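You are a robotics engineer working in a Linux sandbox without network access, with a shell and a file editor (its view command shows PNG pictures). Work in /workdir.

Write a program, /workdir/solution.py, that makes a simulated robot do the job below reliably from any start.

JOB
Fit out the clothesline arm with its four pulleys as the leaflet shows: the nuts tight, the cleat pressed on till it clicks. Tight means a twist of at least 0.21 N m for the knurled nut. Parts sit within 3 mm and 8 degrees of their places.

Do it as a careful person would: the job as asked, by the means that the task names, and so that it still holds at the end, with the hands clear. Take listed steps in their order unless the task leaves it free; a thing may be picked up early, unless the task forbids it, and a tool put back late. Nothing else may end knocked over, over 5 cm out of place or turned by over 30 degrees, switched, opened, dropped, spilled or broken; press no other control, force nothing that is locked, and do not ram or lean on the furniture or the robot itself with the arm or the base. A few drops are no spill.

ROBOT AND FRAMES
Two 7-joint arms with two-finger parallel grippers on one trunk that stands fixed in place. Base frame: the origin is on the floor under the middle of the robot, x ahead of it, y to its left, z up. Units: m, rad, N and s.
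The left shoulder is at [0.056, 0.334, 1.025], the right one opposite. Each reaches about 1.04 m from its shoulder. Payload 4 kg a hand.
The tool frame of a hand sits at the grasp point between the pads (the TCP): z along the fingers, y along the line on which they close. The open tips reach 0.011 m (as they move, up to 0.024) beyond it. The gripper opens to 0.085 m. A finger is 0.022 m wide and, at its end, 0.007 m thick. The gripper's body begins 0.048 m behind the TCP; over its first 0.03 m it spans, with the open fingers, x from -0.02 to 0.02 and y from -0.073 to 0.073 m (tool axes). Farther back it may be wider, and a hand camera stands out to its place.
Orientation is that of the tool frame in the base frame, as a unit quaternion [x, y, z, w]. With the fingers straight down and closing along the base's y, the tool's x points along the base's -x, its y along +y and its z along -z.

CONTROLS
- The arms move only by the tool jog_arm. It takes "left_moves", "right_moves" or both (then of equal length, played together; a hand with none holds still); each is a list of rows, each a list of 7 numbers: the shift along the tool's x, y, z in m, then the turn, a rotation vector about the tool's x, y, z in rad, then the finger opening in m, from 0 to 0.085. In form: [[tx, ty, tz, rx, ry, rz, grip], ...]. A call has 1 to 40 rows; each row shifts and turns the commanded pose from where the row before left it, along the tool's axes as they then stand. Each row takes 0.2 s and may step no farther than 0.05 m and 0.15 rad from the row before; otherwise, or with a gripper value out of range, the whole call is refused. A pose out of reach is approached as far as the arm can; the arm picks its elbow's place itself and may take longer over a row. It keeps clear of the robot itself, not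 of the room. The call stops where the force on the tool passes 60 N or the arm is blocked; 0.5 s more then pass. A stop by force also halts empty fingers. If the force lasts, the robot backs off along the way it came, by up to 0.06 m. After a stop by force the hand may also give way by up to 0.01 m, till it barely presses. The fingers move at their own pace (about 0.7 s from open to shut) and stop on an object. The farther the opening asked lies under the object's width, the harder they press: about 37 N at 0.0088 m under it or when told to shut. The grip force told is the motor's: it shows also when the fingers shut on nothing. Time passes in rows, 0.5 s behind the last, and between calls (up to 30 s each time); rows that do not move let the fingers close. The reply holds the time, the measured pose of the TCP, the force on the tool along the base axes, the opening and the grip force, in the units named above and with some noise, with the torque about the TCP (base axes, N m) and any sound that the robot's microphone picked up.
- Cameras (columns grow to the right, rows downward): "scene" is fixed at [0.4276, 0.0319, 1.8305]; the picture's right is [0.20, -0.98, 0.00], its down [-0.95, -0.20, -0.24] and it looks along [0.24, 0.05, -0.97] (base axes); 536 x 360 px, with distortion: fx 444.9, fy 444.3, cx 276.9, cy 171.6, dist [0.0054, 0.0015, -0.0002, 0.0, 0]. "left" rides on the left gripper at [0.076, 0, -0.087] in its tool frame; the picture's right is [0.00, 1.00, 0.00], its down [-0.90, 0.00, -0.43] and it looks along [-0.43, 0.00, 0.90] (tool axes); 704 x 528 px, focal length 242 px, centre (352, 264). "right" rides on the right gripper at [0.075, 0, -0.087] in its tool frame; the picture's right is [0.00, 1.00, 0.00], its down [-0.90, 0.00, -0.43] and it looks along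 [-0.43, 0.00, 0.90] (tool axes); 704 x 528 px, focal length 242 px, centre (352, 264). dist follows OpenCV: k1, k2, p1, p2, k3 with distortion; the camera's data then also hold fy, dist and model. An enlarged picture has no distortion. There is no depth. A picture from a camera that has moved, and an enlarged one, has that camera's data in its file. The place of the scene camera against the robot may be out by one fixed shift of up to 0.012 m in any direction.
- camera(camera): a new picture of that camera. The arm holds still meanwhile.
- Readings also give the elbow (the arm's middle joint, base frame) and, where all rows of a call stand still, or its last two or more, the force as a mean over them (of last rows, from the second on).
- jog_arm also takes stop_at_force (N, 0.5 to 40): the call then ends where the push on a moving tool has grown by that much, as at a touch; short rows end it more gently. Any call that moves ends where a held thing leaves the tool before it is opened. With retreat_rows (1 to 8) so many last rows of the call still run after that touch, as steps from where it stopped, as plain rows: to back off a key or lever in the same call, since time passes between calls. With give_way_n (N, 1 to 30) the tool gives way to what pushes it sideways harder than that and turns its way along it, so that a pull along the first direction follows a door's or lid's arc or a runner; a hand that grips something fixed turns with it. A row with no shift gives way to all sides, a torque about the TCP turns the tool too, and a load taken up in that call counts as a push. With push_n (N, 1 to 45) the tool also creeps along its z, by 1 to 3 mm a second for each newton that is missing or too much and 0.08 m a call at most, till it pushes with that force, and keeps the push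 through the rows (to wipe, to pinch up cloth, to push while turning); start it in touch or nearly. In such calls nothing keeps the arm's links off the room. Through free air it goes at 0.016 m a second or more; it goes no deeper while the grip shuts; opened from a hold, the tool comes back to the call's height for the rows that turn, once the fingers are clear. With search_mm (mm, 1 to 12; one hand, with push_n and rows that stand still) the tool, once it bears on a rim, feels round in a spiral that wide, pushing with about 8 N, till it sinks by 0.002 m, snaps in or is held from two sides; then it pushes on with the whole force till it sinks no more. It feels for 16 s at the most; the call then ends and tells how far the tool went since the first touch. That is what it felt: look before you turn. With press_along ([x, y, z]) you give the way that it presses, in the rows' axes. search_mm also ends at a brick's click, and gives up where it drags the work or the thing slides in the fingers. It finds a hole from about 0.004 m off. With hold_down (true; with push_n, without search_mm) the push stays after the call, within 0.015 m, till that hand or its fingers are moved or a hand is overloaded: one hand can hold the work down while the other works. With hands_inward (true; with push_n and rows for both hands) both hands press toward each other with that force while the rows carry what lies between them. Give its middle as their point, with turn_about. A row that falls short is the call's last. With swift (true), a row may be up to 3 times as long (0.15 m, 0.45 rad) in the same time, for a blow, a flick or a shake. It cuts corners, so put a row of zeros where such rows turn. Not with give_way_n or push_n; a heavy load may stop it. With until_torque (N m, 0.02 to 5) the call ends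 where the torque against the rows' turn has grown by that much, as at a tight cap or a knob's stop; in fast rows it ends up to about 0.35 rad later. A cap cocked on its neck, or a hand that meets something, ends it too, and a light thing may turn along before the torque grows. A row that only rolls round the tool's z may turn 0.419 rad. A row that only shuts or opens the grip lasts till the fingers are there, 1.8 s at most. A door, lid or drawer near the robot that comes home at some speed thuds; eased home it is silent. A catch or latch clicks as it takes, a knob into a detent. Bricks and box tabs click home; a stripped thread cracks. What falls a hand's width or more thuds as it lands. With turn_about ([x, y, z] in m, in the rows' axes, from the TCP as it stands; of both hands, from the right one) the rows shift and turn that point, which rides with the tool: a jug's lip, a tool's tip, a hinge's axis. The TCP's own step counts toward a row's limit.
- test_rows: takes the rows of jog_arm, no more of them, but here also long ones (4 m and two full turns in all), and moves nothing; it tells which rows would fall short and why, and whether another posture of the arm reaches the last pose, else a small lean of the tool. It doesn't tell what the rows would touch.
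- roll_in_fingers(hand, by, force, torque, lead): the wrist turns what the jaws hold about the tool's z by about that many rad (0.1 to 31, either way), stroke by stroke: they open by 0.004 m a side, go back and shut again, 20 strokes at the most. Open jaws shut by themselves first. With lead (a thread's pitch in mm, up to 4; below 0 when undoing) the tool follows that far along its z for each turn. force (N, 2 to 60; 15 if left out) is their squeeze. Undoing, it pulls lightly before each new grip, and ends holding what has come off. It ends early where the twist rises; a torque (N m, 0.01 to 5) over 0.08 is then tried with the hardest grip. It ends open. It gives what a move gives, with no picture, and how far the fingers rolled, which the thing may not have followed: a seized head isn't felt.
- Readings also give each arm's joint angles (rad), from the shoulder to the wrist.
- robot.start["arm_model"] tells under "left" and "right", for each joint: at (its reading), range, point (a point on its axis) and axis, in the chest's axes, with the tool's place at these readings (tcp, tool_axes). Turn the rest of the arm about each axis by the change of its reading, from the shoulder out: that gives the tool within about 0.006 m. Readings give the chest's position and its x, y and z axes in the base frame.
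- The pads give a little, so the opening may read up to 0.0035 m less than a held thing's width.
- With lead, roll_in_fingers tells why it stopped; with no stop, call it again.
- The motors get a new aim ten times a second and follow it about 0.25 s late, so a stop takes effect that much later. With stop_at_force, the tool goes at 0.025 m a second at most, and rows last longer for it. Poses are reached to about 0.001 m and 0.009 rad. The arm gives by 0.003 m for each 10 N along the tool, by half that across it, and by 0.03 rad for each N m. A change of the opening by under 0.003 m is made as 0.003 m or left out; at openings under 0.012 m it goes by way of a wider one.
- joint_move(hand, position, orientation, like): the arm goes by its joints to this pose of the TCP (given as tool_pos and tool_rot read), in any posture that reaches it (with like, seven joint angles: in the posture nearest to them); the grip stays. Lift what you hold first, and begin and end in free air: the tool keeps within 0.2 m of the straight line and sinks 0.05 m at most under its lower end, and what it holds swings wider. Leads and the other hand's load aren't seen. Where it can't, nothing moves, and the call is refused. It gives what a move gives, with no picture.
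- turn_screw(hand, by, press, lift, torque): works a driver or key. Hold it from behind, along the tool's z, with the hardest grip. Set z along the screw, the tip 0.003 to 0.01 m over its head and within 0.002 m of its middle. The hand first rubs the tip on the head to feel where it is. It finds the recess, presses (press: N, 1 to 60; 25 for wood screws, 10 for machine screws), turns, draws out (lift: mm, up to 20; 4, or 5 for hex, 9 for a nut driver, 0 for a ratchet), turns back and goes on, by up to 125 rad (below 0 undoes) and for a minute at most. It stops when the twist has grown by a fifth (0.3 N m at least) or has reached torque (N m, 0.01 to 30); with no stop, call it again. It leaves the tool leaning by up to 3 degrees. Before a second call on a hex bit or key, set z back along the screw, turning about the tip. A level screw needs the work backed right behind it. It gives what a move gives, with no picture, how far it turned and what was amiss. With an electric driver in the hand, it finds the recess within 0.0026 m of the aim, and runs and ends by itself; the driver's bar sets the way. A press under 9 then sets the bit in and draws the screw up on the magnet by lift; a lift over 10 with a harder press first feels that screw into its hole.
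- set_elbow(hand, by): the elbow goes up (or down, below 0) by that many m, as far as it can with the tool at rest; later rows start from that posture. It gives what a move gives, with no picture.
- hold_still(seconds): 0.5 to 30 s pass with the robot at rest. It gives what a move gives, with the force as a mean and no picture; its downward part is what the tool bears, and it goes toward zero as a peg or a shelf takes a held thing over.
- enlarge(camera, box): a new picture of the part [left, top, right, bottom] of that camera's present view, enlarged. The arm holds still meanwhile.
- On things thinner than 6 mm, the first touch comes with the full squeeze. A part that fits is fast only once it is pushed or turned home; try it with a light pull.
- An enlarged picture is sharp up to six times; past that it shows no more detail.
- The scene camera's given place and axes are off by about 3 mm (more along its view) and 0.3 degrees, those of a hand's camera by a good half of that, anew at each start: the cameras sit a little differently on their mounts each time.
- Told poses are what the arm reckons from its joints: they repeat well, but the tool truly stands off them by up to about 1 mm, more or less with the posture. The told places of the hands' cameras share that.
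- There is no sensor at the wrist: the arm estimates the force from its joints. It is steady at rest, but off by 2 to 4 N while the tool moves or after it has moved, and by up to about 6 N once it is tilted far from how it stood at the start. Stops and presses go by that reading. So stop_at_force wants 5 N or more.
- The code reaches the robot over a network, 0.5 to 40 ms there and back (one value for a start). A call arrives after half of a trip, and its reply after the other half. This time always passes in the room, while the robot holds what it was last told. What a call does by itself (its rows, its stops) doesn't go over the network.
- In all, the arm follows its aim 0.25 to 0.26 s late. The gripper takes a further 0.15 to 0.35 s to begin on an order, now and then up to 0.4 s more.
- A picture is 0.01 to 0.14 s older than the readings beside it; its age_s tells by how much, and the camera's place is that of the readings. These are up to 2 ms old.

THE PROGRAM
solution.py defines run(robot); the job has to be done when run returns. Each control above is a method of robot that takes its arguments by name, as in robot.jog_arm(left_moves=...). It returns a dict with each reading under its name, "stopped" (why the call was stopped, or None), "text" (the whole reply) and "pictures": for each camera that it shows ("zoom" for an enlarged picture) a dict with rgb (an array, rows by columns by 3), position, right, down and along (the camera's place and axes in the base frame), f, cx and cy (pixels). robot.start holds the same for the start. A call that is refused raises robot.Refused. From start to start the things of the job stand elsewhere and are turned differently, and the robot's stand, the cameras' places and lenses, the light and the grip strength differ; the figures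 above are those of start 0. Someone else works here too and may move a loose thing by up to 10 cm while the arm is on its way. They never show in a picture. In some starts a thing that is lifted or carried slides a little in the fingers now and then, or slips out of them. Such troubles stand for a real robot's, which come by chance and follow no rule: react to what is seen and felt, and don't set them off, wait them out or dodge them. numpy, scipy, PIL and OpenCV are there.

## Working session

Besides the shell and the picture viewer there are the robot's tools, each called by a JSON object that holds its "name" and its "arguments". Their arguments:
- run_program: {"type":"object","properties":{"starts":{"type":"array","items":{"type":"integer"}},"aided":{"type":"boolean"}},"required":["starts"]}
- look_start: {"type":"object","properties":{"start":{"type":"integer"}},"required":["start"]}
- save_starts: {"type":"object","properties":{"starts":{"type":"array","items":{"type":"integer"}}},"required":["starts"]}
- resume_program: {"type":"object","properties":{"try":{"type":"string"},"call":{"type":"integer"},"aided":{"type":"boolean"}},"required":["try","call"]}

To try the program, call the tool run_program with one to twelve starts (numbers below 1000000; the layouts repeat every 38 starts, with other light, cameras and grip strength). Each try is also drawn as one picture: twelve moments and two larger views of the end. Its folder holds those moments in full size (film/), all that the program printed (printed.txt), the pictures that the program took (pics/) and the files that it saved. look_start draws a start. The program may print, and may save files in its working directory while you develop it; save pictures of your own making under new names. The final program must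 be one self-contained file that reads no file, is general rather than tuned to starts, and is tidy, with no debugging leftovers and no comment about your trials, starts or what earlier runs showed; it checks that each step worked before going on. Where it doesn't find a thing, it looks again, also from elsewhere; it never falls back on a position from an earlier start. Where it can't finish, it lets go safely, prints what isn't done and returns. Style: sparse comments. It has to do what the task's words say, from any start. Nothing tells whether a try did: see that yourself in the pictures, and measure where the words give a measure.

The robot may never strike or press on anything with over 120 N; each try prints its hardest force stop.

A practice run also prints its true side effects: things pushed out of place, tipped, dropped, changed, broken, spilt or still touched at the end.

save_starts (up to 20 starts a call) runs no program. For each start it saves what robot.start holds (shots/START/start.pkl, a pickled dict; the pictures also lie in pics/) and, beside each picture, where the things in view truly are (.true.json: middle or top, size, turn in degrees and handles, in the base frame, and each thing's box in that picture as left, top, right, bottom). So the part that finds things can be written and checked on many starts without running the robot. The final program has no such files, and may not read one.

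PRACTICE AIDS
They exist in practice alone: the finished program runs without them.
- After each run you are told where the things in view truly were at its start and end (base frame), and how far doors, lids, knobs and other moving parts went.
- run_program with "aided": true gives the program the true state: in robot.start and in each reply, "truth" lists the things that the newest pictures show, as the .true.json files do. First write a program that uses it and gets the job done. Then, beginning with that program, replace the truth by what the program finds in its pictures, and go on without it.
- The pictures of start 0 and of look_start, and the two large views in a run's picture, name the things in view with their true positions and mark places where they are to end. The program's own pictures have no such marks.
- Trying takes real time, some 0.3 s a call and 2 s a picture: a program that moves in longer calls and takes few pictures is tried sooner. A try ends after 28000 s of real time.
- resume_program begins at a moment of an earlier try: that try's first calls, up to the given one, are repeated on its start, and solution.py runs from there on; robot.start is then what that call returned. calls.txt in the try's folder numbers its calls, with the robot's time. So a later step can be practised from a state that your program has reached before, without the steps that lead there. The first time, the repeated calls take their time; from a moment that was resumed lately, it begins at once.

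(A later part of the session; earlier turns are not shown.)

{"name": "run_program", "arguments": {"starts": [2,3,8,11,38,39,42,43,44,50,55,57]}}

```text
start 2: the program ran to its end; ended at 770 s after 455 calls; force stops 0; side effects: none; picture: runs/032_start2/film.png
truly, at the start (base frame, m): clothesline arm middle [0.68, 0.046, 0.77], turned -86.0 degrees; pulley bush middle [0.553, 0.454, 0.753], turned -93.0 degrees; line pulley middle [0.708, 0.416, 0.751], turned -93.0 degrees; line guard middle [0.729, -0.214, 0.758], turned -94.0 degrees; pulley bush middle [0.551, 0.4, 0.753], turned -93.0 degrees; line pulley middle [0.703, 0.316, 0.751], turned -93.0 degrees; line guard middle [0.725, -0.268, 0.758], turned -94.0 degrees; pulley bush middle [0.548, 0.346, 0.753], turned -93.0 degrees; line pulley middle [0.622, 0.42, 0.751], turned -93.0 degrees; line guard middle [0.721, -0.322, 0.758], turned -94.0 degrees; pulley bush middle [0.546, 0.292, 0.753], turned -93.0 degrees; line pulley middle [0.617, 0.32, 0.751], turned -93.0 degrees; line guard middle [0.718, -0.376, 0.758], turned -94.0 degrees; knurled nut middle [0.646, -0.208, 0.752], turned -94.0 degrees; knurled nut middle [0.642, -0.262, 0.752], turned -94.0 degrees; knurled nut middle [0.639, -0.316, 0.752], turned -94.0 degrees
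truly, at the end (base frame, m): clothesline arm middle [0.657, 0.05, 0.77], turned -84.0 degrees; pulley bush middle [0.661, 0.019, 0.767], turned 136.0 degrees; line pulley middle [0.66, 0.018, 0.768], turned -128.0 degrees; line guard middle [0.644, 0.177, 0.765], turned -84.0 degrees; pulley bush middle [0.652, 0.098, 0.767], turned -142.0 degrees; line pulley middle [0.652, 0.098, 0.767], turned -113.0 degrees; line guard middle [0.652, 0.097, 0.765], turned -84.0 degrees; pulley bush middle [0.643, 0.178, 0.767], turned -110.0 degrees; line pulley middle [0.669, -0.062, 0.768], turned -134.0 degrees; line guard middle [0.661, 0.019, 0.765], turned -84.0 degrees; pulley bush middle [0.669, -0.061, 0.767], turned -179.0 degrees; line pulley middle [0.643, 0.177, 0.768], turned -107.0 degrees; line guard middle [0.67, -0.061, 0.765], turned 96.0 degrees; knurled nut middle [0.646, -0.208, 0.752], turned -94.0 degrees; knurled nut middle [0.643, 0.177, 0.788], turned 170.0 degrees; knurled nut middle [0.491, -0.011, 0.748], turned -60.0 degrees
the left hand did not get there: stopped in row 4 (left hand): the held thing left the tool; the commanded pose is now the measured one; trying again
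the nut was not gripped; trying again
the nut is not where it was; trying again
the nut is not where it was; trying again
the nut is not where it was; trying again
the nut is not where it was; trying again
Stopped: the nut is not where it was. Not fitted: nut 2, nut 3, nut 4, cleat 5.
fitted 13 at 725.6
Traceback (most recent call last):
  File "solution.py", line 1416, in run
    (DEV or _run)(SPY)
    ~~~~~~~~~~~~~^^^^^
  File "solution.py", line 1489, in exp
    nut = upright(NUT, found.pos)
                       ^^^^^^^^^
AttributeError: 'NoneType' object has no attribute 'pos'

start 3: the program ran to its end; ended at 1139 s after 561 calls; force stops 0; side effects: none; picture: runs/032_start3/film.png
truly, at the start (base frame, m): clothesline arm middle [0.755, 0.056, 0.77], turned -90.0 degrees; pulley bush middle [0.617, 0.456, 0.753], turned -86.0 degrees; line pulley middle [0.775, 0.435, 0.751], turned -86.0 degrees; line guard middle [0.779, -0.207, 0.758], turned -95.0 degrees; pulley bush middle [0.621, 0.402, 0.753], turned -86.0 degrees; line pulley middle [0.782, 0.335, 0.751], turned -86.0 degrees; line guard middle [0.774, -0.261, 0.758], turned -95.0 degrees; pulley bush middle [0.625, 0.348, 0.753], turned -86.0 degrees; line pulley middle [0.689, 0.43, 0.751], turned -86.0 degrees; line guard middle [0.769, -0.315, 0.758], turned -95.0 degrees; pulley bush middle [0.628, 0.294, 0.753], turned -86.0 degrees; line pulley middle [0.696, 0.33, 0.751], turned -86.0 degrees; line guard middle [0.765, -0.369, 0.758], turned -95.0 degrees; knurled nut middle [0.696, -0.2, 0.752], turned -95.0 degrees; knurled nut middle [0.691, -0.254, 0.752], turned -95.0 degrees; knurled nut middle [0.687, -0.308, 0.752], turned -95.0 degrees
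truly, at the end (base frame, m): clothesline arm middle [0.655, 0.06, 0.77], turned -77.0 degrees; pulley bush middle [0.662, 0.029, 0.767], turned 173.0 degrees; line pulley middle [0.679, -0.049, 0.768], turned -128.0 degrees; line guard middle [0.628, 0.185, 0.765], turned -78.0 degrees; pulley bush middle [0.645, 0.107, 0.767], turned -116.0 degrees; line pulley middle [0.662, 0.029, 0.768], turned -114.0 degrees; line guard middle [0.662, 0.03, 0.765], turned -78.0 degrees; pulley bush middle [0.628, 0.185, 0.767], turned -101.0 degrees; line pulley middle [0.645, 0.108, 0.768], turned -117.0 degrees; line guard middle [0.645, 0.107, 0.765], turned -78.0 degrees; pulley bush middle [0.679, -0.049, 0.767], turned -28.0 degrees; line pulley middle [0.628, 0.185, 0.768], turned -102.0 degrees; line guard middle [0.68, -0.048, 0.765], turned -78.0 degrees; knurled nut middle [0.662, 0.029, 0.788], turned 69.0 degrees; knurled nut middle [0.645, 0.107, 0.788], turned 156.0 degrees; knurled nut middle [0.627, 0.185, 0.788], turned 158.0 degrees
fitted 17 at 1050.7

start 8: the program ran to its end; ended at 931 s after 459 calls; force stops 0; side effects: none; picture: runs/032_start8/film.png
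truly, at the start (base frame, m): clothesline arm middle [0.593, 0.145, 0.77], turned -85.0 degrees; pulley bush middle [0.464, 0.551, 0.753], turned -89.0 degrees; line pulley middle [0.62, 0.521, 0.751], turned -89.0 degrees; line guard middle [0.6, -0.109, 0.758], turned -90.0 degrees; pulley bush middle [0.464, 0.497, 0.753], turned -89.0 degrees; line pulley middle [0.621, 0.421, 0.751], turned -89.0 degrees; line guard middle [0.6, -0.163, 0.758], turned -90.0 degrees; pulley bush middle [0.465, 0.443, 0.753], turned -89.0 degrees; line pulley middle [0.534, 0.52, 0.751], turned -89.0 degrees; line guard middle [0.6, -0.217, 0.758], turned -90.0 degrees; pulley bush middle [0.465, 0.389, 0.753], turned -89.0 degrees; line pulley middle [0.535, 0.42, 0.751], turned -89.0 degrees; line guard middle [0.6, -0.271, 0.758], turned -90.0 degrees; knurled nut middle [0.517, -0.109, 0.752], turned -90.0 degrees; knurled nut middle [0.517, -0.163, 0.752], turned -90.0 degrees; knurled nut middle [0.517, -0.217, 0.752], turned -90.0 degrees
truly, at the end (base frame, m): clothesline arm middle [0.592, 0.147, 0.77], turned -85.0 degrees; pulley bush middle [0.595, 0.115, 0.767], turned 169.0 degrees; line pulley middle [0.595, 0.115, 0.768], turned -130.0 degrees; line guard middle [0.581, 0.274, 0.765], turned -86.0 degrees; pulley bush middle [0.588, 0.195, 0.767], turned -126.0 degrees; line pulley middle [0.588, 0.195, 0.768], turned -114.0 degrees; line guard middle [0.588, 0.195, 0.765], turned -85.0 degrees; pulley bush middle [0.581, 0.274, 0.767], turned -112.0 degrees; line pulley middle [0.602, 0.035, 0.767], turned -140.0 degrees; line guard middle [0.594, 0.115, 0.765], turned -85.0 degrees; pulley bush middle [0.601, 0.035, 0.767], turned 163.0 degrees; line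 pulley middle [0.581, 0.274, 0.768], turned -107.0 degrees; line guard middle [0.602, 0.035, 0.765], turned -85.0 degrees; knurled nut middle [0.588, 0.195, 0.788], turned -165.0 degrees; knurled nut middle [0.581, 0.275, 0.788], turned 150.0 degrees; knurled nut middle [0.595, 0.115, 0.788], turned 126.0 degrees
the left hand did not get there: stopped in row 5 (left hand): the held thing left the tool; the commanded pose is now the measured one; trying again
fitted 17 at 848.1

start 11: the program ran to its end; ended at 846 s after 379 calls; force stops 0; side effects: none; picture: runs/032_start11/film.png
truly, at the start (base frame, m): clothesline arm middle [0.572, -0.001, 0.77], turned -85.0 degrees; pulley bush middle [0.421, 0.429, 0.753], turned -90.0 degrees; line pulley middle [0.577, 0.398, 0.751], turned -90.0 degrees; line guard middle [0.626, -0.26, 0.758], turned -95.0 degrees; pulley bush middle [0.421, 0.375, 0.753], turned -90.0 degrees; line pulley middle [0.577, 0.298, 0.751], turned -90.0 degrees; line guard middle [0.622, -0.314, 0.758], turned -95.0 degrees; pulley bush middle [0.421, 0.321, 0.753], turned -90.0 degrees; line pulley middle [0.491, 0.398, 0.751], turned -90.0 degrees; line guard middle [0.617, -0.367, 0.758], turned -95.0 degrees; pulley bush middle [0.421, 0.267, 0.753], turned -90.0 degrees; line pulley middle [0.491, 0.298, 0.751], turned -90.0 degrees; line guard middle [0.613, -0.421, 0.758], turned -95.0 degrees; knurled nut middle [0.543, -0.253, 0.752], turned -95.0 degrees; knurled nut middle [0.539, -0.307, 0.752], turned -95.0 degrees; knurled nut middle [0.535, -0.361, 0.752], turned -95.0 degrees
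truly, at the end (base frame, m): clothesline arm middle [0.571, -0.001, 0.77], turned -85.0 degrees; pulley bush middle [0.58, -0.112, 0.767], turned 137.0 degrees; line pulley middle [0.579, -0.113, 0.768], turned -138.0 degrees; line guard middle [0.561, 0.127, 0.765], turned -86.0 degrees; pulley bush middle [0.567, 0.047, 0.767], turned -127.0 degrees; line pulley middle [0.566, 0.047, 0.768], turned -116.0 degrees; line guard middle [0.567, 0.047, 0.765], turned -85.0 degrees; pulley bush middle [0.561, 0.126, 0.767], turned -111.0 degrees; line pulley middle [0.574, -0.033, 0.768], turned -135.0 degrees; line guard middle [0.58, -0.112, 0.765], turned -86.0 degrees; pulley bush middle [0.574, -0.033, 0.767], turned -157.0 degrees; line pulley middle [0.561, 0.126, 0.768], turned -109.0 degrees; line guard middle [0.574, -0.033, 0.765], turned 95.0 degrees; knurled nut middle [0.574, -0.033, 0.788], turned 72.0 degrees; knurled nut middle [0.567, 0.047, 0.788], turned 166.0 degrees; knurled nut middle [0.561, 0.127, 0.788], turned 171.0 degrees
fitted 17 at 837.9
Traceback (most recent call last):
  File "solution.py", line 1416, in run
    (DEV or _run)(SPY)
    ~~~~~~~~~~~~~^^^^^
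  File "solution.py", line 1489, in exp
    nut = upright(NUT, found.pos)
                       ^^^^^^^^^
AttributeError: 'NoneType' object has no attribute 'pos'

start 38: the program ran to its end; ended at 1107 s after 531 calls; force stops 0; side effects: none; picture: runs/032_start38/film.png
truly, at the start (base frame, m): clothesline arm middle [0.703, 0.079, 0.77], turned -93.0 degrees; pulley bush middle [0.613, 0.486, 0.753], turned -86.0 degrees; line pulley middle [0.771, 0.467, 0.751], turned -86.0 degrees; line guard middle [0.731, -0.159, 0.758], turned -85.0 degrees; pulley bush middle [0.617, 0.432, 0.753], turned -86.0 degrees; line pulley middle [0.778, 0.367, 0.751], turned -86.0 degrees; line guard middle [0.735, -0.213, 0.758], turned -85.0 degrees; pulley bush middle [0.621, 0.378, 0.753], turned -86.0 degrees; line pulley middle [0.685, 0.46, 0.751], turned -86.0 degrees; line guard middle [0.739, -0.267, 0.758], turned -85.0 degrees; pulley bush middle [0.625, 0.324, 0.753], turned -86.0 degrees; line pulley middle [0.692, 0.361, 0.751], turned -86.0 degrees; line guard middle [0.744, -0.32, 0.758], turned -85.0 degrees; knurled nut middle [0.648, -0.166, 0.752], turned -85.0 degrees; knurled nut middle [0.652, -0.219, 0.752], turned -85.0 degrees; knurled nut middle [0.657, -0.273, 0.752], turned -85.0 degrees
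truly, at the end (base frame, m): clothesline arm middle [0.672, 0.075, 0.77], turned -92.0 degrees; pulley bush middle [0.667, -0.037, 0.767], turned 136.0 degrees; line pulley middle [0.667, -0.036, 0.768], turned -129.0 degrees; line guard middle [0.674, 0.123, 0.765], turned -92.0 degrees; pulley bush middle [0.674, 0.123, 0.767], turned -118.0 degrees; line pulley middle [0.671, 0.044, 0.767], turned -115.0 degrees; line guard middle [0.671, 0.043, 0.765], turned -93.0 degrees; pulley bush middle [0.678, 0.203, 0.767], turned -104.0 degrees; line pulley middle [0.674, 0.123, 0.768], turned -119.0 degrees; line guard middle [0.667, -0.037, 0.765], turned 89.0 degrees; pulley bush middle [0.671, 0.043, 0.767], turned -24.0 degrees; line pulley middle [0.678, 0.203, 0.768], turned -102.0 degrees; line guard middle [0.678, 0.203, 0.765], turned 87.0 degrees; knurled nut middle [0.671, 0.043, 0.788], turned 75.0 degrees; knurled nut middle [0.674, 0.123, 0.788], turned 178.0 degrees; knurled nut middle [0.678, 0.203, 0.788], turned 172.0 degrees
fitted 17 at 1013.4

start 39: the program ran to its end; ended at 1076 s after 511 calls; force stops 0; side effects: none; picture: runs/032_start39/film.png
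truly, at the start (base frame, m): clothesline arm middle [0.695, 0.134, 0.77], turned -99.0 degrees; pulley bush middle [0.513, 0.585, 0.753], turned -87.0 degrees; line pulley middle [0.671, 0.563, 0.751], turned -87.0 degrees; line guard middle [0.709, -0.102, 0.758], turned -90.0 degrees; pulley bush middle [0.516, 0.532, 0.753], turned -87.0 degrees; line pulley middle [0.676, 0.463, 0.751], turned -87.0 degrees; line guard middle [0.71, -0.156, 0.758], turned -90.0 degrees; pulley bush middle [0.519, 0.478, 0.753], turned -87.0 degrees; line pulley middle [0.585, 0.558, 0.751], turned -87.0 degrees; line guard middle [0.71, -0.21, 0.758], turned -90.0 degrees; pulley bush middle [0.522, 0.424, 0.753], turned -87.0 degrees; line pulley middle [0.59, 0.458, 0.751], turned -87.0 degrees; line guard middle [0.711, -0.264, 0.758], turned -90.0 degrees; knurled nut middle [0.626, -0.103, 0.752], turned -90.0 degrees; knurled nut middle [0.627, -0.157, 0.752], turned -90.0 degrees; knurled nut middle [0.627, -0.211, 0.752], turned -90.0 degrees
truly, at the end (base frame, m): clothesline arm middle [0.681, 0.138, 0.77], turned -97.0 degrees; pulley bush middle [0.677, 0.106, 0.767], turned 173.0 degrees; line pulley middle [0.687, 0.185, 0.768], turned -125.0 degrees; line guard middle [0.698, 0.265, 0.765], turned 82.0 degrees; pulley bush middle [0.698, 0.265, 0.767], turned -117.0 degrees; line pulley middle [0.677, 0.106, 0.768], turned -123.0 degrees; line guard middle [0.687, 0.186, 0.765], turned -96.0 degrees; pulley bush middle [0.687, 0.185, 0.767], turned -124.0 degrees; line pulley middle [0.667, 0.027, 0.768], turned -137.0 degrees; line guard middle [0.677, 0.107, 0.765], turned -97.0 degrees; pulley bush middle [0.667, 0.027, 0.767], turned 165.0 degrees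; line pulley middle [0.698, 0.265, 0.768], turned -107.0 degrees; line guard middle [0.667, 0.027, 0.765], turned -98.0 degrees; knurled nut middle [0.677, 0.106, 0.788], turned 85.0 degrees; knurled nut middle [0.688, 0.186, 0.788], turned -176.0 degrees; knurled nut middle [0.698, 0.265, 0.788], turned -177.0 degrees
fitted 17 at 1003.9

start 42: the program ran to its end; ended at 1059 s after 518 calls; force stops 0; side effects: none; picture: runs/032_start42/film.png
truly, at the start (base frame, m): clothesline arm middle [0.679, 0.052, 0.77], turned -93.0 degrees; pulley bush middle [0.553, 0.451, 0.753], turned -90.0 degrees; line pulley middle [0.709, 0.42, 0.751], turned -90.0 degrees; line guard middle [0.723, -0.211, 0.758], turned -92.0 degrees; pulley bush middle [0.553, 0.397, 0.753], turned -90.0 degrees; line pulley middle [0.709, 0.32, 0.751], turned -90.0 degrees; line guard middle [0.721, -0.265, 0.758], turned -92.0 degrees; pulley bush middle [0.553, 0.343, 0.753], turned -90.0 degrees; line pulley middle [0.623, 0.42, 0.751], turned -90.0 degrees; line guard middle [0.719, -0.319, 0.758], turned -92.0 degrees; pulley bush middle [0.553, 0.289, 0.753], turned -90.0 degrees; line pulley middle [0.623, 0.32, 0.751], turned -90.0 degrees; line guard middle [0.718, -0.373, 0.758], turned -92.0 degrees; knurled nut middle [0.64, -0.209, 0.752], turned -92.0 degrees; knurled nut middle [0.638, -0.263, 0.752], turned -92.0 degrees; knurled nut middle [0.636, -0.317, 0.752], turned -92.0 degrees
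truly, at the end (base frame, m): clothesline arm middle [0.665, 0.061, 0.77], turned -95.0 degrees; pulley bush middle [0.662, 0.03, 0.767], turned 160.0 degrees; line pulley middle [0.661, 0.03, 0.768], turned -136.0 degrees; line guard middle [0.676, 0.188, 0.765], turned -96.0 degrees; pulley bush middle [0.669, 0.109, 0.767], turned -121.0 degrees; line pulley middle [0.656, -0.05, 0.768], turned -124.0 degrees; line guard middle [0.669, 0.109, 0.765], turned -95.0 degrees; pulley bush middle [0.676, 0.189, 0.767], turned -108.0 degrees; line pulley middle [0.669, 0.109, 0.768], turned -122.0 degrees; line guard middle [0.662, 0.029, 0.765], turned -95.0 degrees; pulley bush middle [0.656, -0.05, 0.767], turned 169.0 degrees; line pulley middle [0.676, 0.189, 0.768], turned -105.0 degrees; line guard middle [0.656, -0.05, 0.765], turned 85.0 degrees; knurled nut middle [0.662, 0.03, 0.788], turned 68.0 degrees; knurled nut middle [0.669, 0.109, 0.788], turned 167.0 degrees; knurled nut middle [0.675, 0.189, 0.788], turned 165.0 degrees
the fingers met something beside the pulley; trying again
fitted 17 at 968.9

start 43: the program ran to its end; ended at 1014 s after 482 calls; force stops 0; side effects: none; picture: runs/032_start43/film.png
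truly, at the start (base frame, m): clothesline arm middle [0.661, 0.102, 0.77], turned -87.0 degrees; pulley bush middle [0.527, 0.502, 0.753], turned -90.0 degrees; line pulley middle [0.682, 0.47, 0.751], turned -90.0 degrees; line guard middle [0.715, -0.143, 0.758], turned -78.0 degrees; pulley bush middle [0.526, 0.448, 0.753], turned -90.0 degrees; line pulley middle [0.682, 0.37, 0.751], turned -90.0 degrees; line guard middle [0.727, -0.195, 0.758], turned -78.0 degrees; pulley bush middle [0.526, 0.394, 0.753], turned -90.0 degrees; line pulley middle [0.596, 0.47, 0.751], turned -90.0 degrees; line guard middle [0.739, -0.248, 0.758], turned -78.0 degrees; pulley bush middle [0.526, 0.34, 0.753], turned -90.0 degrees; line pulley middle [0.596, 0.37, 0.751], turned -90.0 degrees; line guard middle [0.75, -0.301, 0.758], turned -78.0 degrees; knurled nut middle [0.634, -0.16, 0.752], turned -78.0 degrees; knurled nut middle [0.646, -0.213, 0.752], turned -78.0 degrees; knurled nut middle [0.657, -0.266, 0.752], turned -78.0 degrees
truly, at the end (base frame, m): clothesline arm middle [0.66, 0.102, 0.77], turned -88.0 degrees; pulley bush middle [0.661, 0.07, 0.767], turned 146.0 degrees; line pulley middle [0.659, 0.149, 0.768], turned -120.0 degrees; line guard middle [0.655, 0.23, 0.765], turned -88.0 degrees; pulley bush middle [0.656, 0.23, 0.767], turned -116.0 degrees; line pulley middle [0.656, 0.23, 0.768], turned -104.0 degrees; line guard middle [0.665, -0.01, 0.765], turned -87.0 degrees; pulley bush middle [0.659, 0.15, 0.767], turned -116.0 degrees; line pulley middle [0.665, -0.01, 0.768], turned -134.0 degrees; line guard middle [0.662, 0.069, 0.765], turned 92.0 degrees; pulley bush middle [0.665, -0.011, 0.767], turned 149.0 degrees; line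 pulley middle [0.661, 0.07, 0.768], turned -118.0 degrees; line guard middle [0.658, 0.15, 0.765], turned 92.0 degrees; knurled nut middle [0.662, 0.07, 0.788], turned 95.0 degrees; knurled nut middle [0.655, 0.229, 0.788], turned 178.0 degrees; knurled nut middle [0.658, 0.149, 0.788], turned 179.0 degrees
fitted 17 at 920.3

start 44: the program ran to its end; ended at 971 s after 452 calls; force stops 0; side effects: none; picture: runs/032_start44/film.png
truly, at the start (base frame, m): clothesline arm middle [0.651, 0.085, 0.77], turned -74.0 degrees; pulley bush middle [0.522, 0.496, 0.753], turned -90.0 degrees; line pulley middle [0.678, 0.466, 0.751], turned -90.0 degrees; line guard middle [0.647, -0.157, 0.758], turned -90.0 degrees; pulley bush middle [0.522, 0.442, 0.753], turned -90.0 degrees; line pulley middle [0.679, 0.366, 0.751], turned -90.0 degrees; line guard middle [0.647, -0.211, 0.758], turned -90.0 degrees; pulley bush middle [0.523, 0.388, 0.753], turned -90.0 degrees; line pulley middle [0.592, 0.465, 0.751], turned -90.0 degrees; line guard middle [0.647, -0.265, 0.758], turned -90.0 degrees; pulley bush middle [0.523, 0.334, 0.753], turned -90.0 degrees; line pulley middle [0.593, 0.365, 0.751], turned -90.0 degrees; line guard middle [0.647, -0.319, 0.758], turned -90.0 degrees; knurled nut middle [0.564, -0.157, 0.752], turned -90.0 degrees; knurled nut middle [0.564, -0.211, 0.752], turned -90.0 degrees; knurled nut middle [0.564, -0.265, 0.752], turned -90.0 degrees
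truly, at the end (base frame, m): clothesline arm middle [0.639, 0.079, 0.77], turned -73.0 degrees; pulley bush middle [0.649, 0.049, 0.767], turned 154.0 degrees; line pulley middle [0.672, -0.028, 0.768], turned -133.0 degrees; line guard middle [0.601, 0.201, 0.765], turned -73.0 degrees; pulley bush middle [0.601, 0.201, 0.767], turned -118.0 degrees; line pulley middle [0.624, 0.125, 0.768], turned -114.0 degrees; line guard middle [0.625, 0.125, 0.765], turned -73.0 degrees; pulley bush middle [0.625, 0.125, 0.767], turned -118.0 degrees; line pulley middle [0.648, 0.048, 0.768], turned -130.0 degrees; line guard middle [0.649, 0.048, 0.765], turned -73.0 degrees; pulley bush middle [0.672, -0.028, 0.767], turned -30.0 degrees; line pulley middle [0.601, 0.201, 0.768], turned -108.0 degrees; line guard middle [0.673, -0.029, 0.765], turned -72.0 degrees; knurled nut middle [0.649, 0.048, 0.788], turned 82.0 degrees; knurled nut middle [0.625, 0.124, 0.788], turned 167.0 degrees; knurled nut middle [0.601, 0.201, 0.788], turned 168.0 degrees
fitted 17 at 963.9
Traceback (most recent call last):
  File "solution.py", line 1416, in run
    (DEV or _run)(SPY)
    ~~~~~~~~~~~~~^^^^^
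  File "solution.py", line 1489, in exp
    nut = upright(NUT, found.pos)
                       ^^^^^^^^^
AttributeError: 'NoneType' object has no attribute 'pos'

start 50: the program ran to its end; ended at 892 s after 417 calls; force stops 0; side effects: none; picture: runs/032_start50/film.png
truly, at the start (base frame, m): clothesline arm middle [0.619, 0.007, 0.77], turned -89.0 degrees; pulley bush middle [0.521, 0.403, 0.753], turned -86.0 degrees; line pulley middle [0.679, 0.384, 0.751], turned -86.0 degrees; line guard middle [0.666, -0.256, 0.758], turned -92.0 degrees; pulley bush middle [0.525, 0.349, 0.753], turned -86.0 degrees; line pulley middle [0.686, 0.284, 0.751], turned -86.0 degrees; line guard middle [0.664, -0.31, 0.758], turned -92.0 degrees; pulley bush middle [0.529, 0.296, 0.753], turned -86.0 degrees; line pulley middle [0.593, 0.378, 0.751], turned -86.0 degrees; line guard middle [0.662, -0.364, 0.758], turned -92.0 degrees; pulley bush middle [0.533, 0.242, 0.753], turned -86.0 degrees; line pulley middle [0.6, 0.278, 0.751], turned -86.0 degrees; line guard middle [0.659, -0.418, 0.758], turned -92.0 degrees; knurled nut middle [0.583, -0.253, 0.752], turned -92.0 degrees; knurled nut middle [0.581, -0.306, 0.752], turned -92.0 degrees; knurled nut middle [0.579, -0.36, 0.752], turned -92.0 degrees
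truly, at the end (base frame, m): clothesline arm middle [0.615, 0.006, 0.77], turned -92.0 degrees; pulley bush middle [0.612, -0.106, 0.767], turned -66.0 degrees; line pulley middle [0.614, -0.025, 0.768], turned -125.0 degrees; line guard middle [0.619, 0.133, 0.765], turned -91.0 degrees; pulley bush middle [0.617, 0.055, 0.767], turned -117.0 degrees; line pulley middle [0.62, 0.134, 0.768], turned -99.0 degrees; line guard middle [0.615, -0.026, 0.765], turned -91.0 degrees; pulley bush middle [0.619, 0.134, 0.767], turned -99.0 degrees; line pulley middle [0.611, -0.106, 0.768], turned -131.0 degrees; line guard middle [0.612, -0.106, 0.765], turned 89.0 degrees; pulley bush middle [0.614, -0.025, 0.767], turned -40.0 degrees; line pulley middle [0.617, 0.055, 0.768], turned -110.0 degrees; line guard middle [0.617, 0.054, 0.765], turned 88.0 degrees; knurled nut middle [0.614, -0.026, 0.788], turned 79.0 degrees; knurled nut middle [0.617, 0.054, 0.788], turned 118.0 degrees; knurled nut middle [0.619, 0.134, 0.788], turned 174.0 degrees
fitted 17 at 886.1
Traceback (most recent call last):
  File "solution.py", line 1416, in run
    (DEV or _run)(SPY)
    ~~~~~~~~~~~~~^^^^^
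  File "solution.py", line 1489, in exp
    nut = upright(NUT, found.pos)
                       ^^^^^^^^^
AttributeError: 'NoneType' object has no attribute 'pos'

start 55: the program ran to its end; ended at 941 s after 455 calls; force stops 0; side effects: none; picture: runs/032_start55/film.png
truly, at the start (base frame, m): clothesline arm middle [0.57, -0.066, 0.77], turned -91.0 degrees; pulley bush middle [0.464, 0.339, 0.753], turned -87.0 degrees; line pulley middle [0.621, 0.317, 0.751], turned -87.0 degrees; line guard middle [0.6, -0.309, 0.758], turned -90.0 degrees; pulley bush middle [0.467, 0.285, 0.753], turned -87.0 degrees; line pulley middle [0.627, 0.217, 0.751], turned -87.0 degrees; line guard middle [0.6, -0.363, 0.758], turned -90.0 degrees; pulley bush middle [0.47, 0.231, 0.753], turned -87.0 degrees; line pulley middle [0.535, 0.312, 0.751], turned -87.0 degrees; line guard middle [0.6, -0.417, 0.758], turned -90.0 degrees; pulley bush middle [0.473, 0.177, 0.753], turned -87.0 degrees; line pulley middle [0.541, 0.212, 0.751], turned -87.0 degrees; line guard middle [0.6, -0.471, 0.758], turned -90.0 degrees; knurled nut middle [0.517, -0.309, 0.752], turned -90.0 degrees; knurled nut middle [0.517, -0.363, 0.752], turned -90.0 degrees; knurled nut middle [0.517, -0.417, 0.752], turned -90.0 degrees
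truly, at the end (base frame, m): clothesline arm middle [0.568, -0.067, 0.77], turned -93.0 degrees; pulley bush middle [0.563, -0.179, 0.767], turned -74.0 degrees; line pulley middle [0.563, -0.178, 0.768], turned -131.0 degrees; line guard middle [0.566, -0.098, 0.765], turned -92.0 degrees; pulley bush middle [0.57, -0.018, 0.767], turned -115.0 degrees; line pulley middle [0.566, -0.099, 0.767], turned -116.0 degrees; line guard middle [0.563, -0.178, 0.765], turned 87.0 degrees; pulley bush middle [0.573, 0.062, 0.767], turned -102.0 degrees; line pulley middle [0.57, -0.018, 0.768], turned -120.0 degrees; pulley bush middle [0.566, -0.099, 0.767], turned -113.0 degrees; line pulley middle [0.573, 0.061, 0.768], turned -102.0 degrees; knurled nut middle [0.563, -0.178, 0.788], turned 60.0 degrees; knurled nut middle [0.567, -0.098, 0.788], turned -133.0 degrees; line cleat middle [0.561, -0.232, 0.77], turned 88.0 degrees; clothesline leaflet middle [0.848, -0.08, 0.873], turned -81.0 degrees; line guard tray middle [0.535, -0.39, 0.747], turned -90.0 degrees
the bush was not gripped; trying again
fitted 17 at 852.7

start 57: the program ran to its end; ended at 1006 s after 486 calls; force stops 0; side effects: none; picture: runs/032_start57/film.png
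truly, at the start (base frame, m): clothesline arm middle [0.715, 0.037, 0.77], turned -82.0 degrees; pulley bush middle [0.626, 0.438, 0.753], turned -82.0 degrees; line pulley middle [0.785, 0.429, 0.751], turned -82.0 degrees; line guard middle [0.75, -0.209, 0.758], turned -90.0 degrees; pulley bush middle [0.634, 0.384, 0.753], turned -82.0 degrees; line pulley middle [0.799, 0.33, 0.751], turned -82.0 degrees; line guard middle [0.75, -0.263, 0.758], turned -90.0 degrees; pulley bush middle [0.641, 0.331, 0.753], turned -82.0 degrees; line pulley middle [0.7, 0.417, 0.751], turned -82.0 degrees; line guard middle [0.75, -0.317, 0.758], turned -90.0 degrees; pulley bush middle [0.649, 0.277, 0.753], turned -82.0 degrees; line pulley middle [0.714, 0.318, 0.751], turned -82.0 degrees; line guard middle [0.75, -0.371, 0.758], turned -90.0 degrees; knurled nut middle [0.667, -0.209, 0.752], turned -90.0 degrees; knurled nut middle [0.667, -0.263, 0.752], turned -90.0 degrees; knurled nut middle [0.667, -0.317, 0.752], turned -90.0 degrees
truly, at the end (base frame, m): clothesline arm middle [0.647, 0.048, 0.77], turned -71.0 degrees; pulley bush middle [0.683, -0.058, 0.767], turned 146.0 degrees; line pulley middle [0.657, 0.018, 0.768], turned -118.0 degrees; line guard middle [0.607, 0.169, 0.765], turned -72.0 degrees; pulley bush middle [0.632, 0.093, 0.767], turned -110.0 degrees; line pulley middle [0.683, -0.058, 0.768], turned -114.0 degrees; line guard middle [0.683, -0.059, 0.765], turned -72.0 degrees; pulley bush middle [0.607, 0.169, 0.767], turned -94.0 degrees; line pulley middle [0.632, 0.093, 0.767], turned -112.0 degrees; line guard middle [0.632, 0.093, 0.765], turned -72.0 degrees; pulley bush middle [0.658, 0.018, 0.767], turned -28.0 degrees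; line pulley middle [0.606, 0.169, 0.768], turned -97.0 degrees; line guard middle [0.657, 0.018, 0.765], turned 108.0 degrees; knurled nut middle [0.657, 0.018, 0.788], turned -53.0 degrees; knurled nut middle [0.632, 0.094, 0.788], turned 178.0 degrees; knurled nut middle [0.606, 0.169, 0.788], turned 175.0 degrees
fitted 17 at 942.2
```

```bash
cd /workdir; grep -h '^TORQUE' runs/032_start*/notes.txt | cut -c1-300; grep -v '^    @' runs/032_start2/notes.txt | awk '/^FIT.*nut 1/{c=1} c' | grep -E -v '^  #.*(jog_|hold)' | cut -c1-330 | head -90
```

```text
TORQUE 0 0:0.04 8:0.14 12:0.05 12:-0.11 18:0.21 20:-0.02 26:-0.05 26:-0.10 46:0.17 64:0.25 83:0.33 101:0.31 119:0.24 138:0.34 156:0.17 183:0.27 199:0.33 216:0.30 241:0.43 259:0.43 276:0.28 303:0.42 324:0.46 341:0.35
TORQUE 0 4:0.12 6:0.08 10:0.12 12:-0.03 14:0.04 18:-0.12 22:0.15 24:0.14 46:0.22 65:0.02 87:-0.03 107:-0.05 128:0.08 150:-0.06 170:0.00 193:-0.23 214:-0.02 230:-0.13 257:-0.07 276:-0.10 296:0.02 311:-0.01 331:0.15 350:0.17
TORQUE 2 0:-0.08 2:0.09 4:0.19 8:0.11 15:0.14 15:0.14 19:0.07 27:0.12 41:0.27 62:0.40 81:0.25 99:0.27 122:0.36 141:0.41 162:0.33 179:0.30 203:0.22 220:0.22 245:0.30 262:0.31 281:0.13 301:0.20 320:0.23 344:0.17
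TORQUE 0 -0:0.03 2:-0.05 4:-0.02 6:0.19 10:0.11 12:-0.08 16:0.07 20:0.17 38:0.02 66:0.14 83:0.23 101:0.15 117:-0.06 141:0.22 158:0.22 180:0.00 198:0.02 223:0.04 239:0.05 258:-0.05 282:-0.09 303:0.01 320:-0.24 343:-0.19
TORQUE 2 4:0.02 8:0.00 8:0.13 16:0.21 18:0.05 20:0.21 22:0.16 33:0.22 49:0.24 72:0.06 88:0.39 105:0.46 130:0.47 147:0.33 165:0.19 189:0.23 208:0.27 227:0.37 252:0.05 271:0.21 290:0.18 312:0.12 331:0.36 351:0.11
TORQUE 0 0:-0.07 2:0.00 4:0.01 8:0.02 12:0.16 14:0.25 26:0.20 28:0.19 46:0.14 64:0.13 80:0.20 102:0.12 125:0.23 145:-0.11 163:0.05 183:0.01 203:0.00 223:0.18 246:0.06 264:0.04 284:0.09 303:0.12 329:0.22 350:0.14
TORQUE 2 -2:0.03 2:0.28 4:0.15 8:0.22 12:0.35 14:0.39 22:0.38 27:0.41 43:0.33 61:0.56
TORQUE 0 -2:-0.17 2:0.08 4:0.15 10:0.21 14:0.19 16:0.15 18:0.22 22:0.17 42:0.07 63:0.14 81:0.21 101:0.26 119:0.35 141:0.19 158:0.34 180:0.31 197:0.37 221:0.37 238:0.11 260:0.39 279:0.42 298:0.38 319:0.40 339:0.41
TORQUE 2 4:-0.03 6:0.01 8:0.22 12:0.09 16:0.01 18:0.15 22:0.25 27:0.22 43:0.32 66:0.43 84:0.20 107:0.33 124:0.36 143:0.40 170:0.07 185:0.42 204:0.45 227:0.20 243:0.49 265:0.48 283:0.34 304:0.48 328:0.35 346:0.22
TORQUE 0 -2:0.06 -0:0.03 2:0.05 6:0.18 8:-0.07 12:0.17 16:0.03 26:0.24 44:0.25 62:0.17 80:0.32 98:0.17 123:0.12 139:0.32 163:0.29 182:0.21 198:0.21 222:0.21 241:0.01 259:0.12 284:-0.04 304:0.03 321:0.22 346:-0.02
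TORQUE 2 0:0.02 6:0.16 8:0.13 10:0.26 16:0.29 20:0.09 25:0.15 27:0.29 49:0.09 65:0.20 88:0.16 111:0.10 128:-0.09 157:0.03 171:0.07 190:0.13 211:0.12 224:0.12 245:0.26 264:0.33 281:0.14 302:0.34 322:0.31 341:0.28
TORQUE 0 0:-0.10 4:0.09 4:0.00 8:0.15 12:0.09 15:0.14 18:0.09 29:-0.04 48:-0.02 68:-0.14 87:-0.07 104:0.20 125:0.16 141:0.08 160:0.06 185:0.38 203:0.08 220:0.27 241:0.26 263:-0.01 282:0.33 299:0.21 323:0.29 338:0.09
TORQUE 2 0:0.00 0:0.04 4:-0.01 6:-0.10 13:0.02 17:-0.08 21:0.02 23:-0.07 39:0.14 59:0.14 82:0.22 97:0.35 119:0.27 138:0.12 158:0.18 178:0.10 195:0.13 216:0.15 238:0.28 254:0.24 277:0.27 295:0.30 315:0.39 339:0.38
TORQUE 0 0:0.01 4:0.16 6:0.14 10:0.20 12:0.13 16:0.25 20:0.27 22:0.15 42:0.40 63:0.33 81:0.36 97:0.57
TORQUE 2 6:0.27 8:0.18 8:0.20 15:0.15 21:0.16 21:0.13 25:0.13 29:0.04 52:0.16 68:0.23 94:0.09 108:0.14 129:0.24 148:0.37 165:0.37 186:0.51
TORQUE 0 2:0.14 6:0.00 10:0.17 10:0.06 16:-0.02 18:-0.14 26:0.11 28:0.11 44:0.26 62:0.20 80:0.40 96:0.31 116:0.37 139:0.19 157:0.40 175:0.42 199:0.28 218:0.23 238:0.25 262:0.40 278:0.12 303:0.12 322:0.28 342:0.32
TORQUE 2 4:0.38 8:0.03 10:-0.04 14:0.34 18:0.28 24:0.26 26:0.20 29:0.03 49:0.26 69:0.24 84:0.33 106:0.28 129:0.16 148:0.32 166:0.16 185:0.42 206:0.41 225:0.39 244:0.39 261:0.37 282:0.38 301:0.26 327:0.41 344:0.42
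FIT [327] nut 1
SPARE_SPOT [327] nut
  -> nut [528.  38. 756.] yaw -83.6 tilt 0.0 s1.00 [ 0.    0.   -1.46]
TAKE [329] right nut [ 639. -314.  760.] yaw 0.0 tilt 0.0 s0.71 lean 0.00 cross False take 0.03 put 0.67 cost 0.0
NOTE_HOLD [336]
  held nut [ 0.04  0.   12.2 ] [-0.  0.  0.] s0.94 w27.6 par [ 0.1   0.27 -0.  ]
PUT_DOWN [337]  nut [528.  38. 756.] yaw -83.6 tilt 0.0 s1.00 0.6674645633673965
TAKE [341] left nut [528.  38. 756.] yaw -83.6 tilt 0.0 s1.00 lean 0.00 cross False take -0.56 put -0.38 cost 0.0
TROUBLE take the nut was not gripped
PRINT the nut was not gripped; trying again
FREE_HANDS [349] 
FIND_RAIL [350] 
  rail tube [643.37 176.61 758.  ] yaw -83.8 tilt 0.0 s0.00
TAKE_UP_AGAIN [356] nut 1
SIGHT_PART [357]  nut 1
ROUND_UP [358] nut
TAKE_STOCK [358] 
  stock [('tr', 631, 369, 84), ('tr', 657, -288, 76), ('nu', 645, -207, 80), ('nu', 634, -368, 77), ('nu', 490, -12, 73), ('cl', 580, -284, 70), ('cl', 567, -274, 57), ('nu', 528, 37, 100)]
TAKE [361] left nut [528.63  37.25 756.  ] yaw -83.6 tilt 0.0 s1.00 lean 0.00 cross False take -0.56 put -0.38 cost 0.0
TROUBLE take the nut is not where it was
PRINT the nut is not where it was; trying again
FREE_HANDS [364] 
FIND_RAIL [364] 
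  rail tube [643.16 176.28 758.  ] yaw -83.6 tilt 0.0 s0.00
TAKE_UP_AGAIN [370] nut 1
SIGHT_PART [371]  nut 1
ROUND_UP [372] nut
TAKE_STOCK [372] 
  stock [('tr', 631, 369, 84), ('tr', 657, -286, 77), ('nu', 645, -206, 81), ('nu', 634, -368, 75), ('nu', 490, -11, 73), ('cl', 581, -284, 70), ('cl', 567, -274, 57), ('nu', 528, 37, 100)]
TAKE [375] left nut [528.63  37.25 756.  ] yaw -83.6 tilt 0.0 s1.00 lean 0.00 cross False take -0.56 put -0.38 cost 0.0
TROUBLE take the nut is not where it was
PRINT the nut is not where it was; trying again
FREE_HANDS [378] 
FIND_RAIL [378] 
  rail tube [643.15 176.42 758.  ] yaw -83.7 tilt 0.0 s0.00
TAKE_UP_AGAIN [384] nut 1
SIGHT_PART [385]  nut 1
ROUND_UP [386] nut
TAKE_STOCK [386] 
  stock [('tr', 631, 369, 84), ('tr', 657, -288, 78), ('nu', 645, -207, 81), ('nu', 635, -368, 76), ('nu', 490, -12, 72), ('cl', 581, -284, 71), ('cl', 567, -273, 58), ('nu', 528, 37, 100)]
TAKE [389] left nut [528.63  37.25 756.  ] yaw -83.6 tilt 0.0 s1.00 lean 0.00 cross False take -0.56 put -0.38 cost 0.0
TROUBLE take the nut is not where it was
PRINT the nut is not where it was; trying again
FREE_HANDS [392] 
FIND_RAIL [392] 
  rail tube [643.15 176.11 758.  ] yaw -83.7 tilt 0.0 s0.00
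TAKE_UP_AGAIN [398] nut 1
SIGHT_PART [399]  nut 1
ROUND_UP [400] nut
TAKE_STOCK [400] 
  stock [('tr', 631, 369, 84), ('tr', 657, -288, 78), ('nu', 645, -206, 80), ('nu', 634, -368, 76), ('nu', 490, -11, 74), ('cl', 581, -284, 70), ('cl', 567, -273, 56), ('nu', 528, 37, 100)]
TAKE [403] left nut [528.63  37.25 756.  ] yaw -83.6 tilt 0.0 s1.00 lean 0.00 cross False take -0.56 put -0.38 cost 0.0
TROUBLE take the nut is not where it was
PRINT the nut is not where it was; trying again
FREE_HANDS [406] 
FIND_RAIL [406] 
  rail tube [643.28 176.59 758.  ] yaw -83.7 tilt 0.0 s0.00
TAKE_UP_AGAIN [412] nut 1
SIGHT_PART [413]  nut 1
ROUND_UP [414] nut
TAKE_STOCK [414] 
  stock [('tr', 631, 369, 84), ('tr', 657, -288, 78), ('nu', 645, -207, 81), ('nu', 634, -368, 76), ('nu', 491, -12, 73), ('cl', 581, -284, 70), ('cl', 567, -274, 57), ('nu', 528, 37, 100)]
TAKE [417] left nut [528.63  37.25 756.  ] yaw -83.6 tilt 0.0 s1.00 lean 0.00 cross False take -0.56 put -0.38 cost 0.0
TROUBLE take the nut is not where it was
PRINT Stopped: the nut is not where it was. Not fitted: nut 2, nut 3, nut 4, cleat 5.
FREE_HANDS [420] 
SIGHT_PART [422]  nut 0
  -> nut [643.31 176.47 795.2 ] yaw -83.7 tilt 0.2 s0.78 [-0.    0.   -1.46]
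TORQUE 0 0:0.04 8:0.14 12:0.05 12:-0.11 18:0.21 20:-0.02 26:-0.05 26:-0.10 46:0.17 64:0.25 83:0.33 101:0.31 119:0.24 138:0.34 156:0.17 183:0.27 199:0.33 216:0.30 241:0.43 259:0.43 276:0.28 303:0.42 324:0.46 341:0.35
SIGHT_PART [454]  nut 2
PRINT Traceback (most recent call last):
  File "solution.py", line 1416, in run
    (DEV or _run)(SPY)
    ~~~~~~~~~~~~~^^^^^
  File "solution.py", line 1489, in exp
    nut = upright(NUT, found.pos)
                       ^^^^^^^^^
AttributeError: 'NoneType' object has no attribute 'pos'

Traceback (most recent call last):
  File "solution.py", line 1416, in run
    (DEV or _run)(SPY)
    ~~~~~~~~~~~~~^^^^^
  File "solution.py", line 1489, in exp
    nut = upright(NUT, found.pos)
                       ^^^^^^^^^
AttributeError: 'NoneType' object has no attribute 'pos'

cpu 65.444920631
TRUTH []
```

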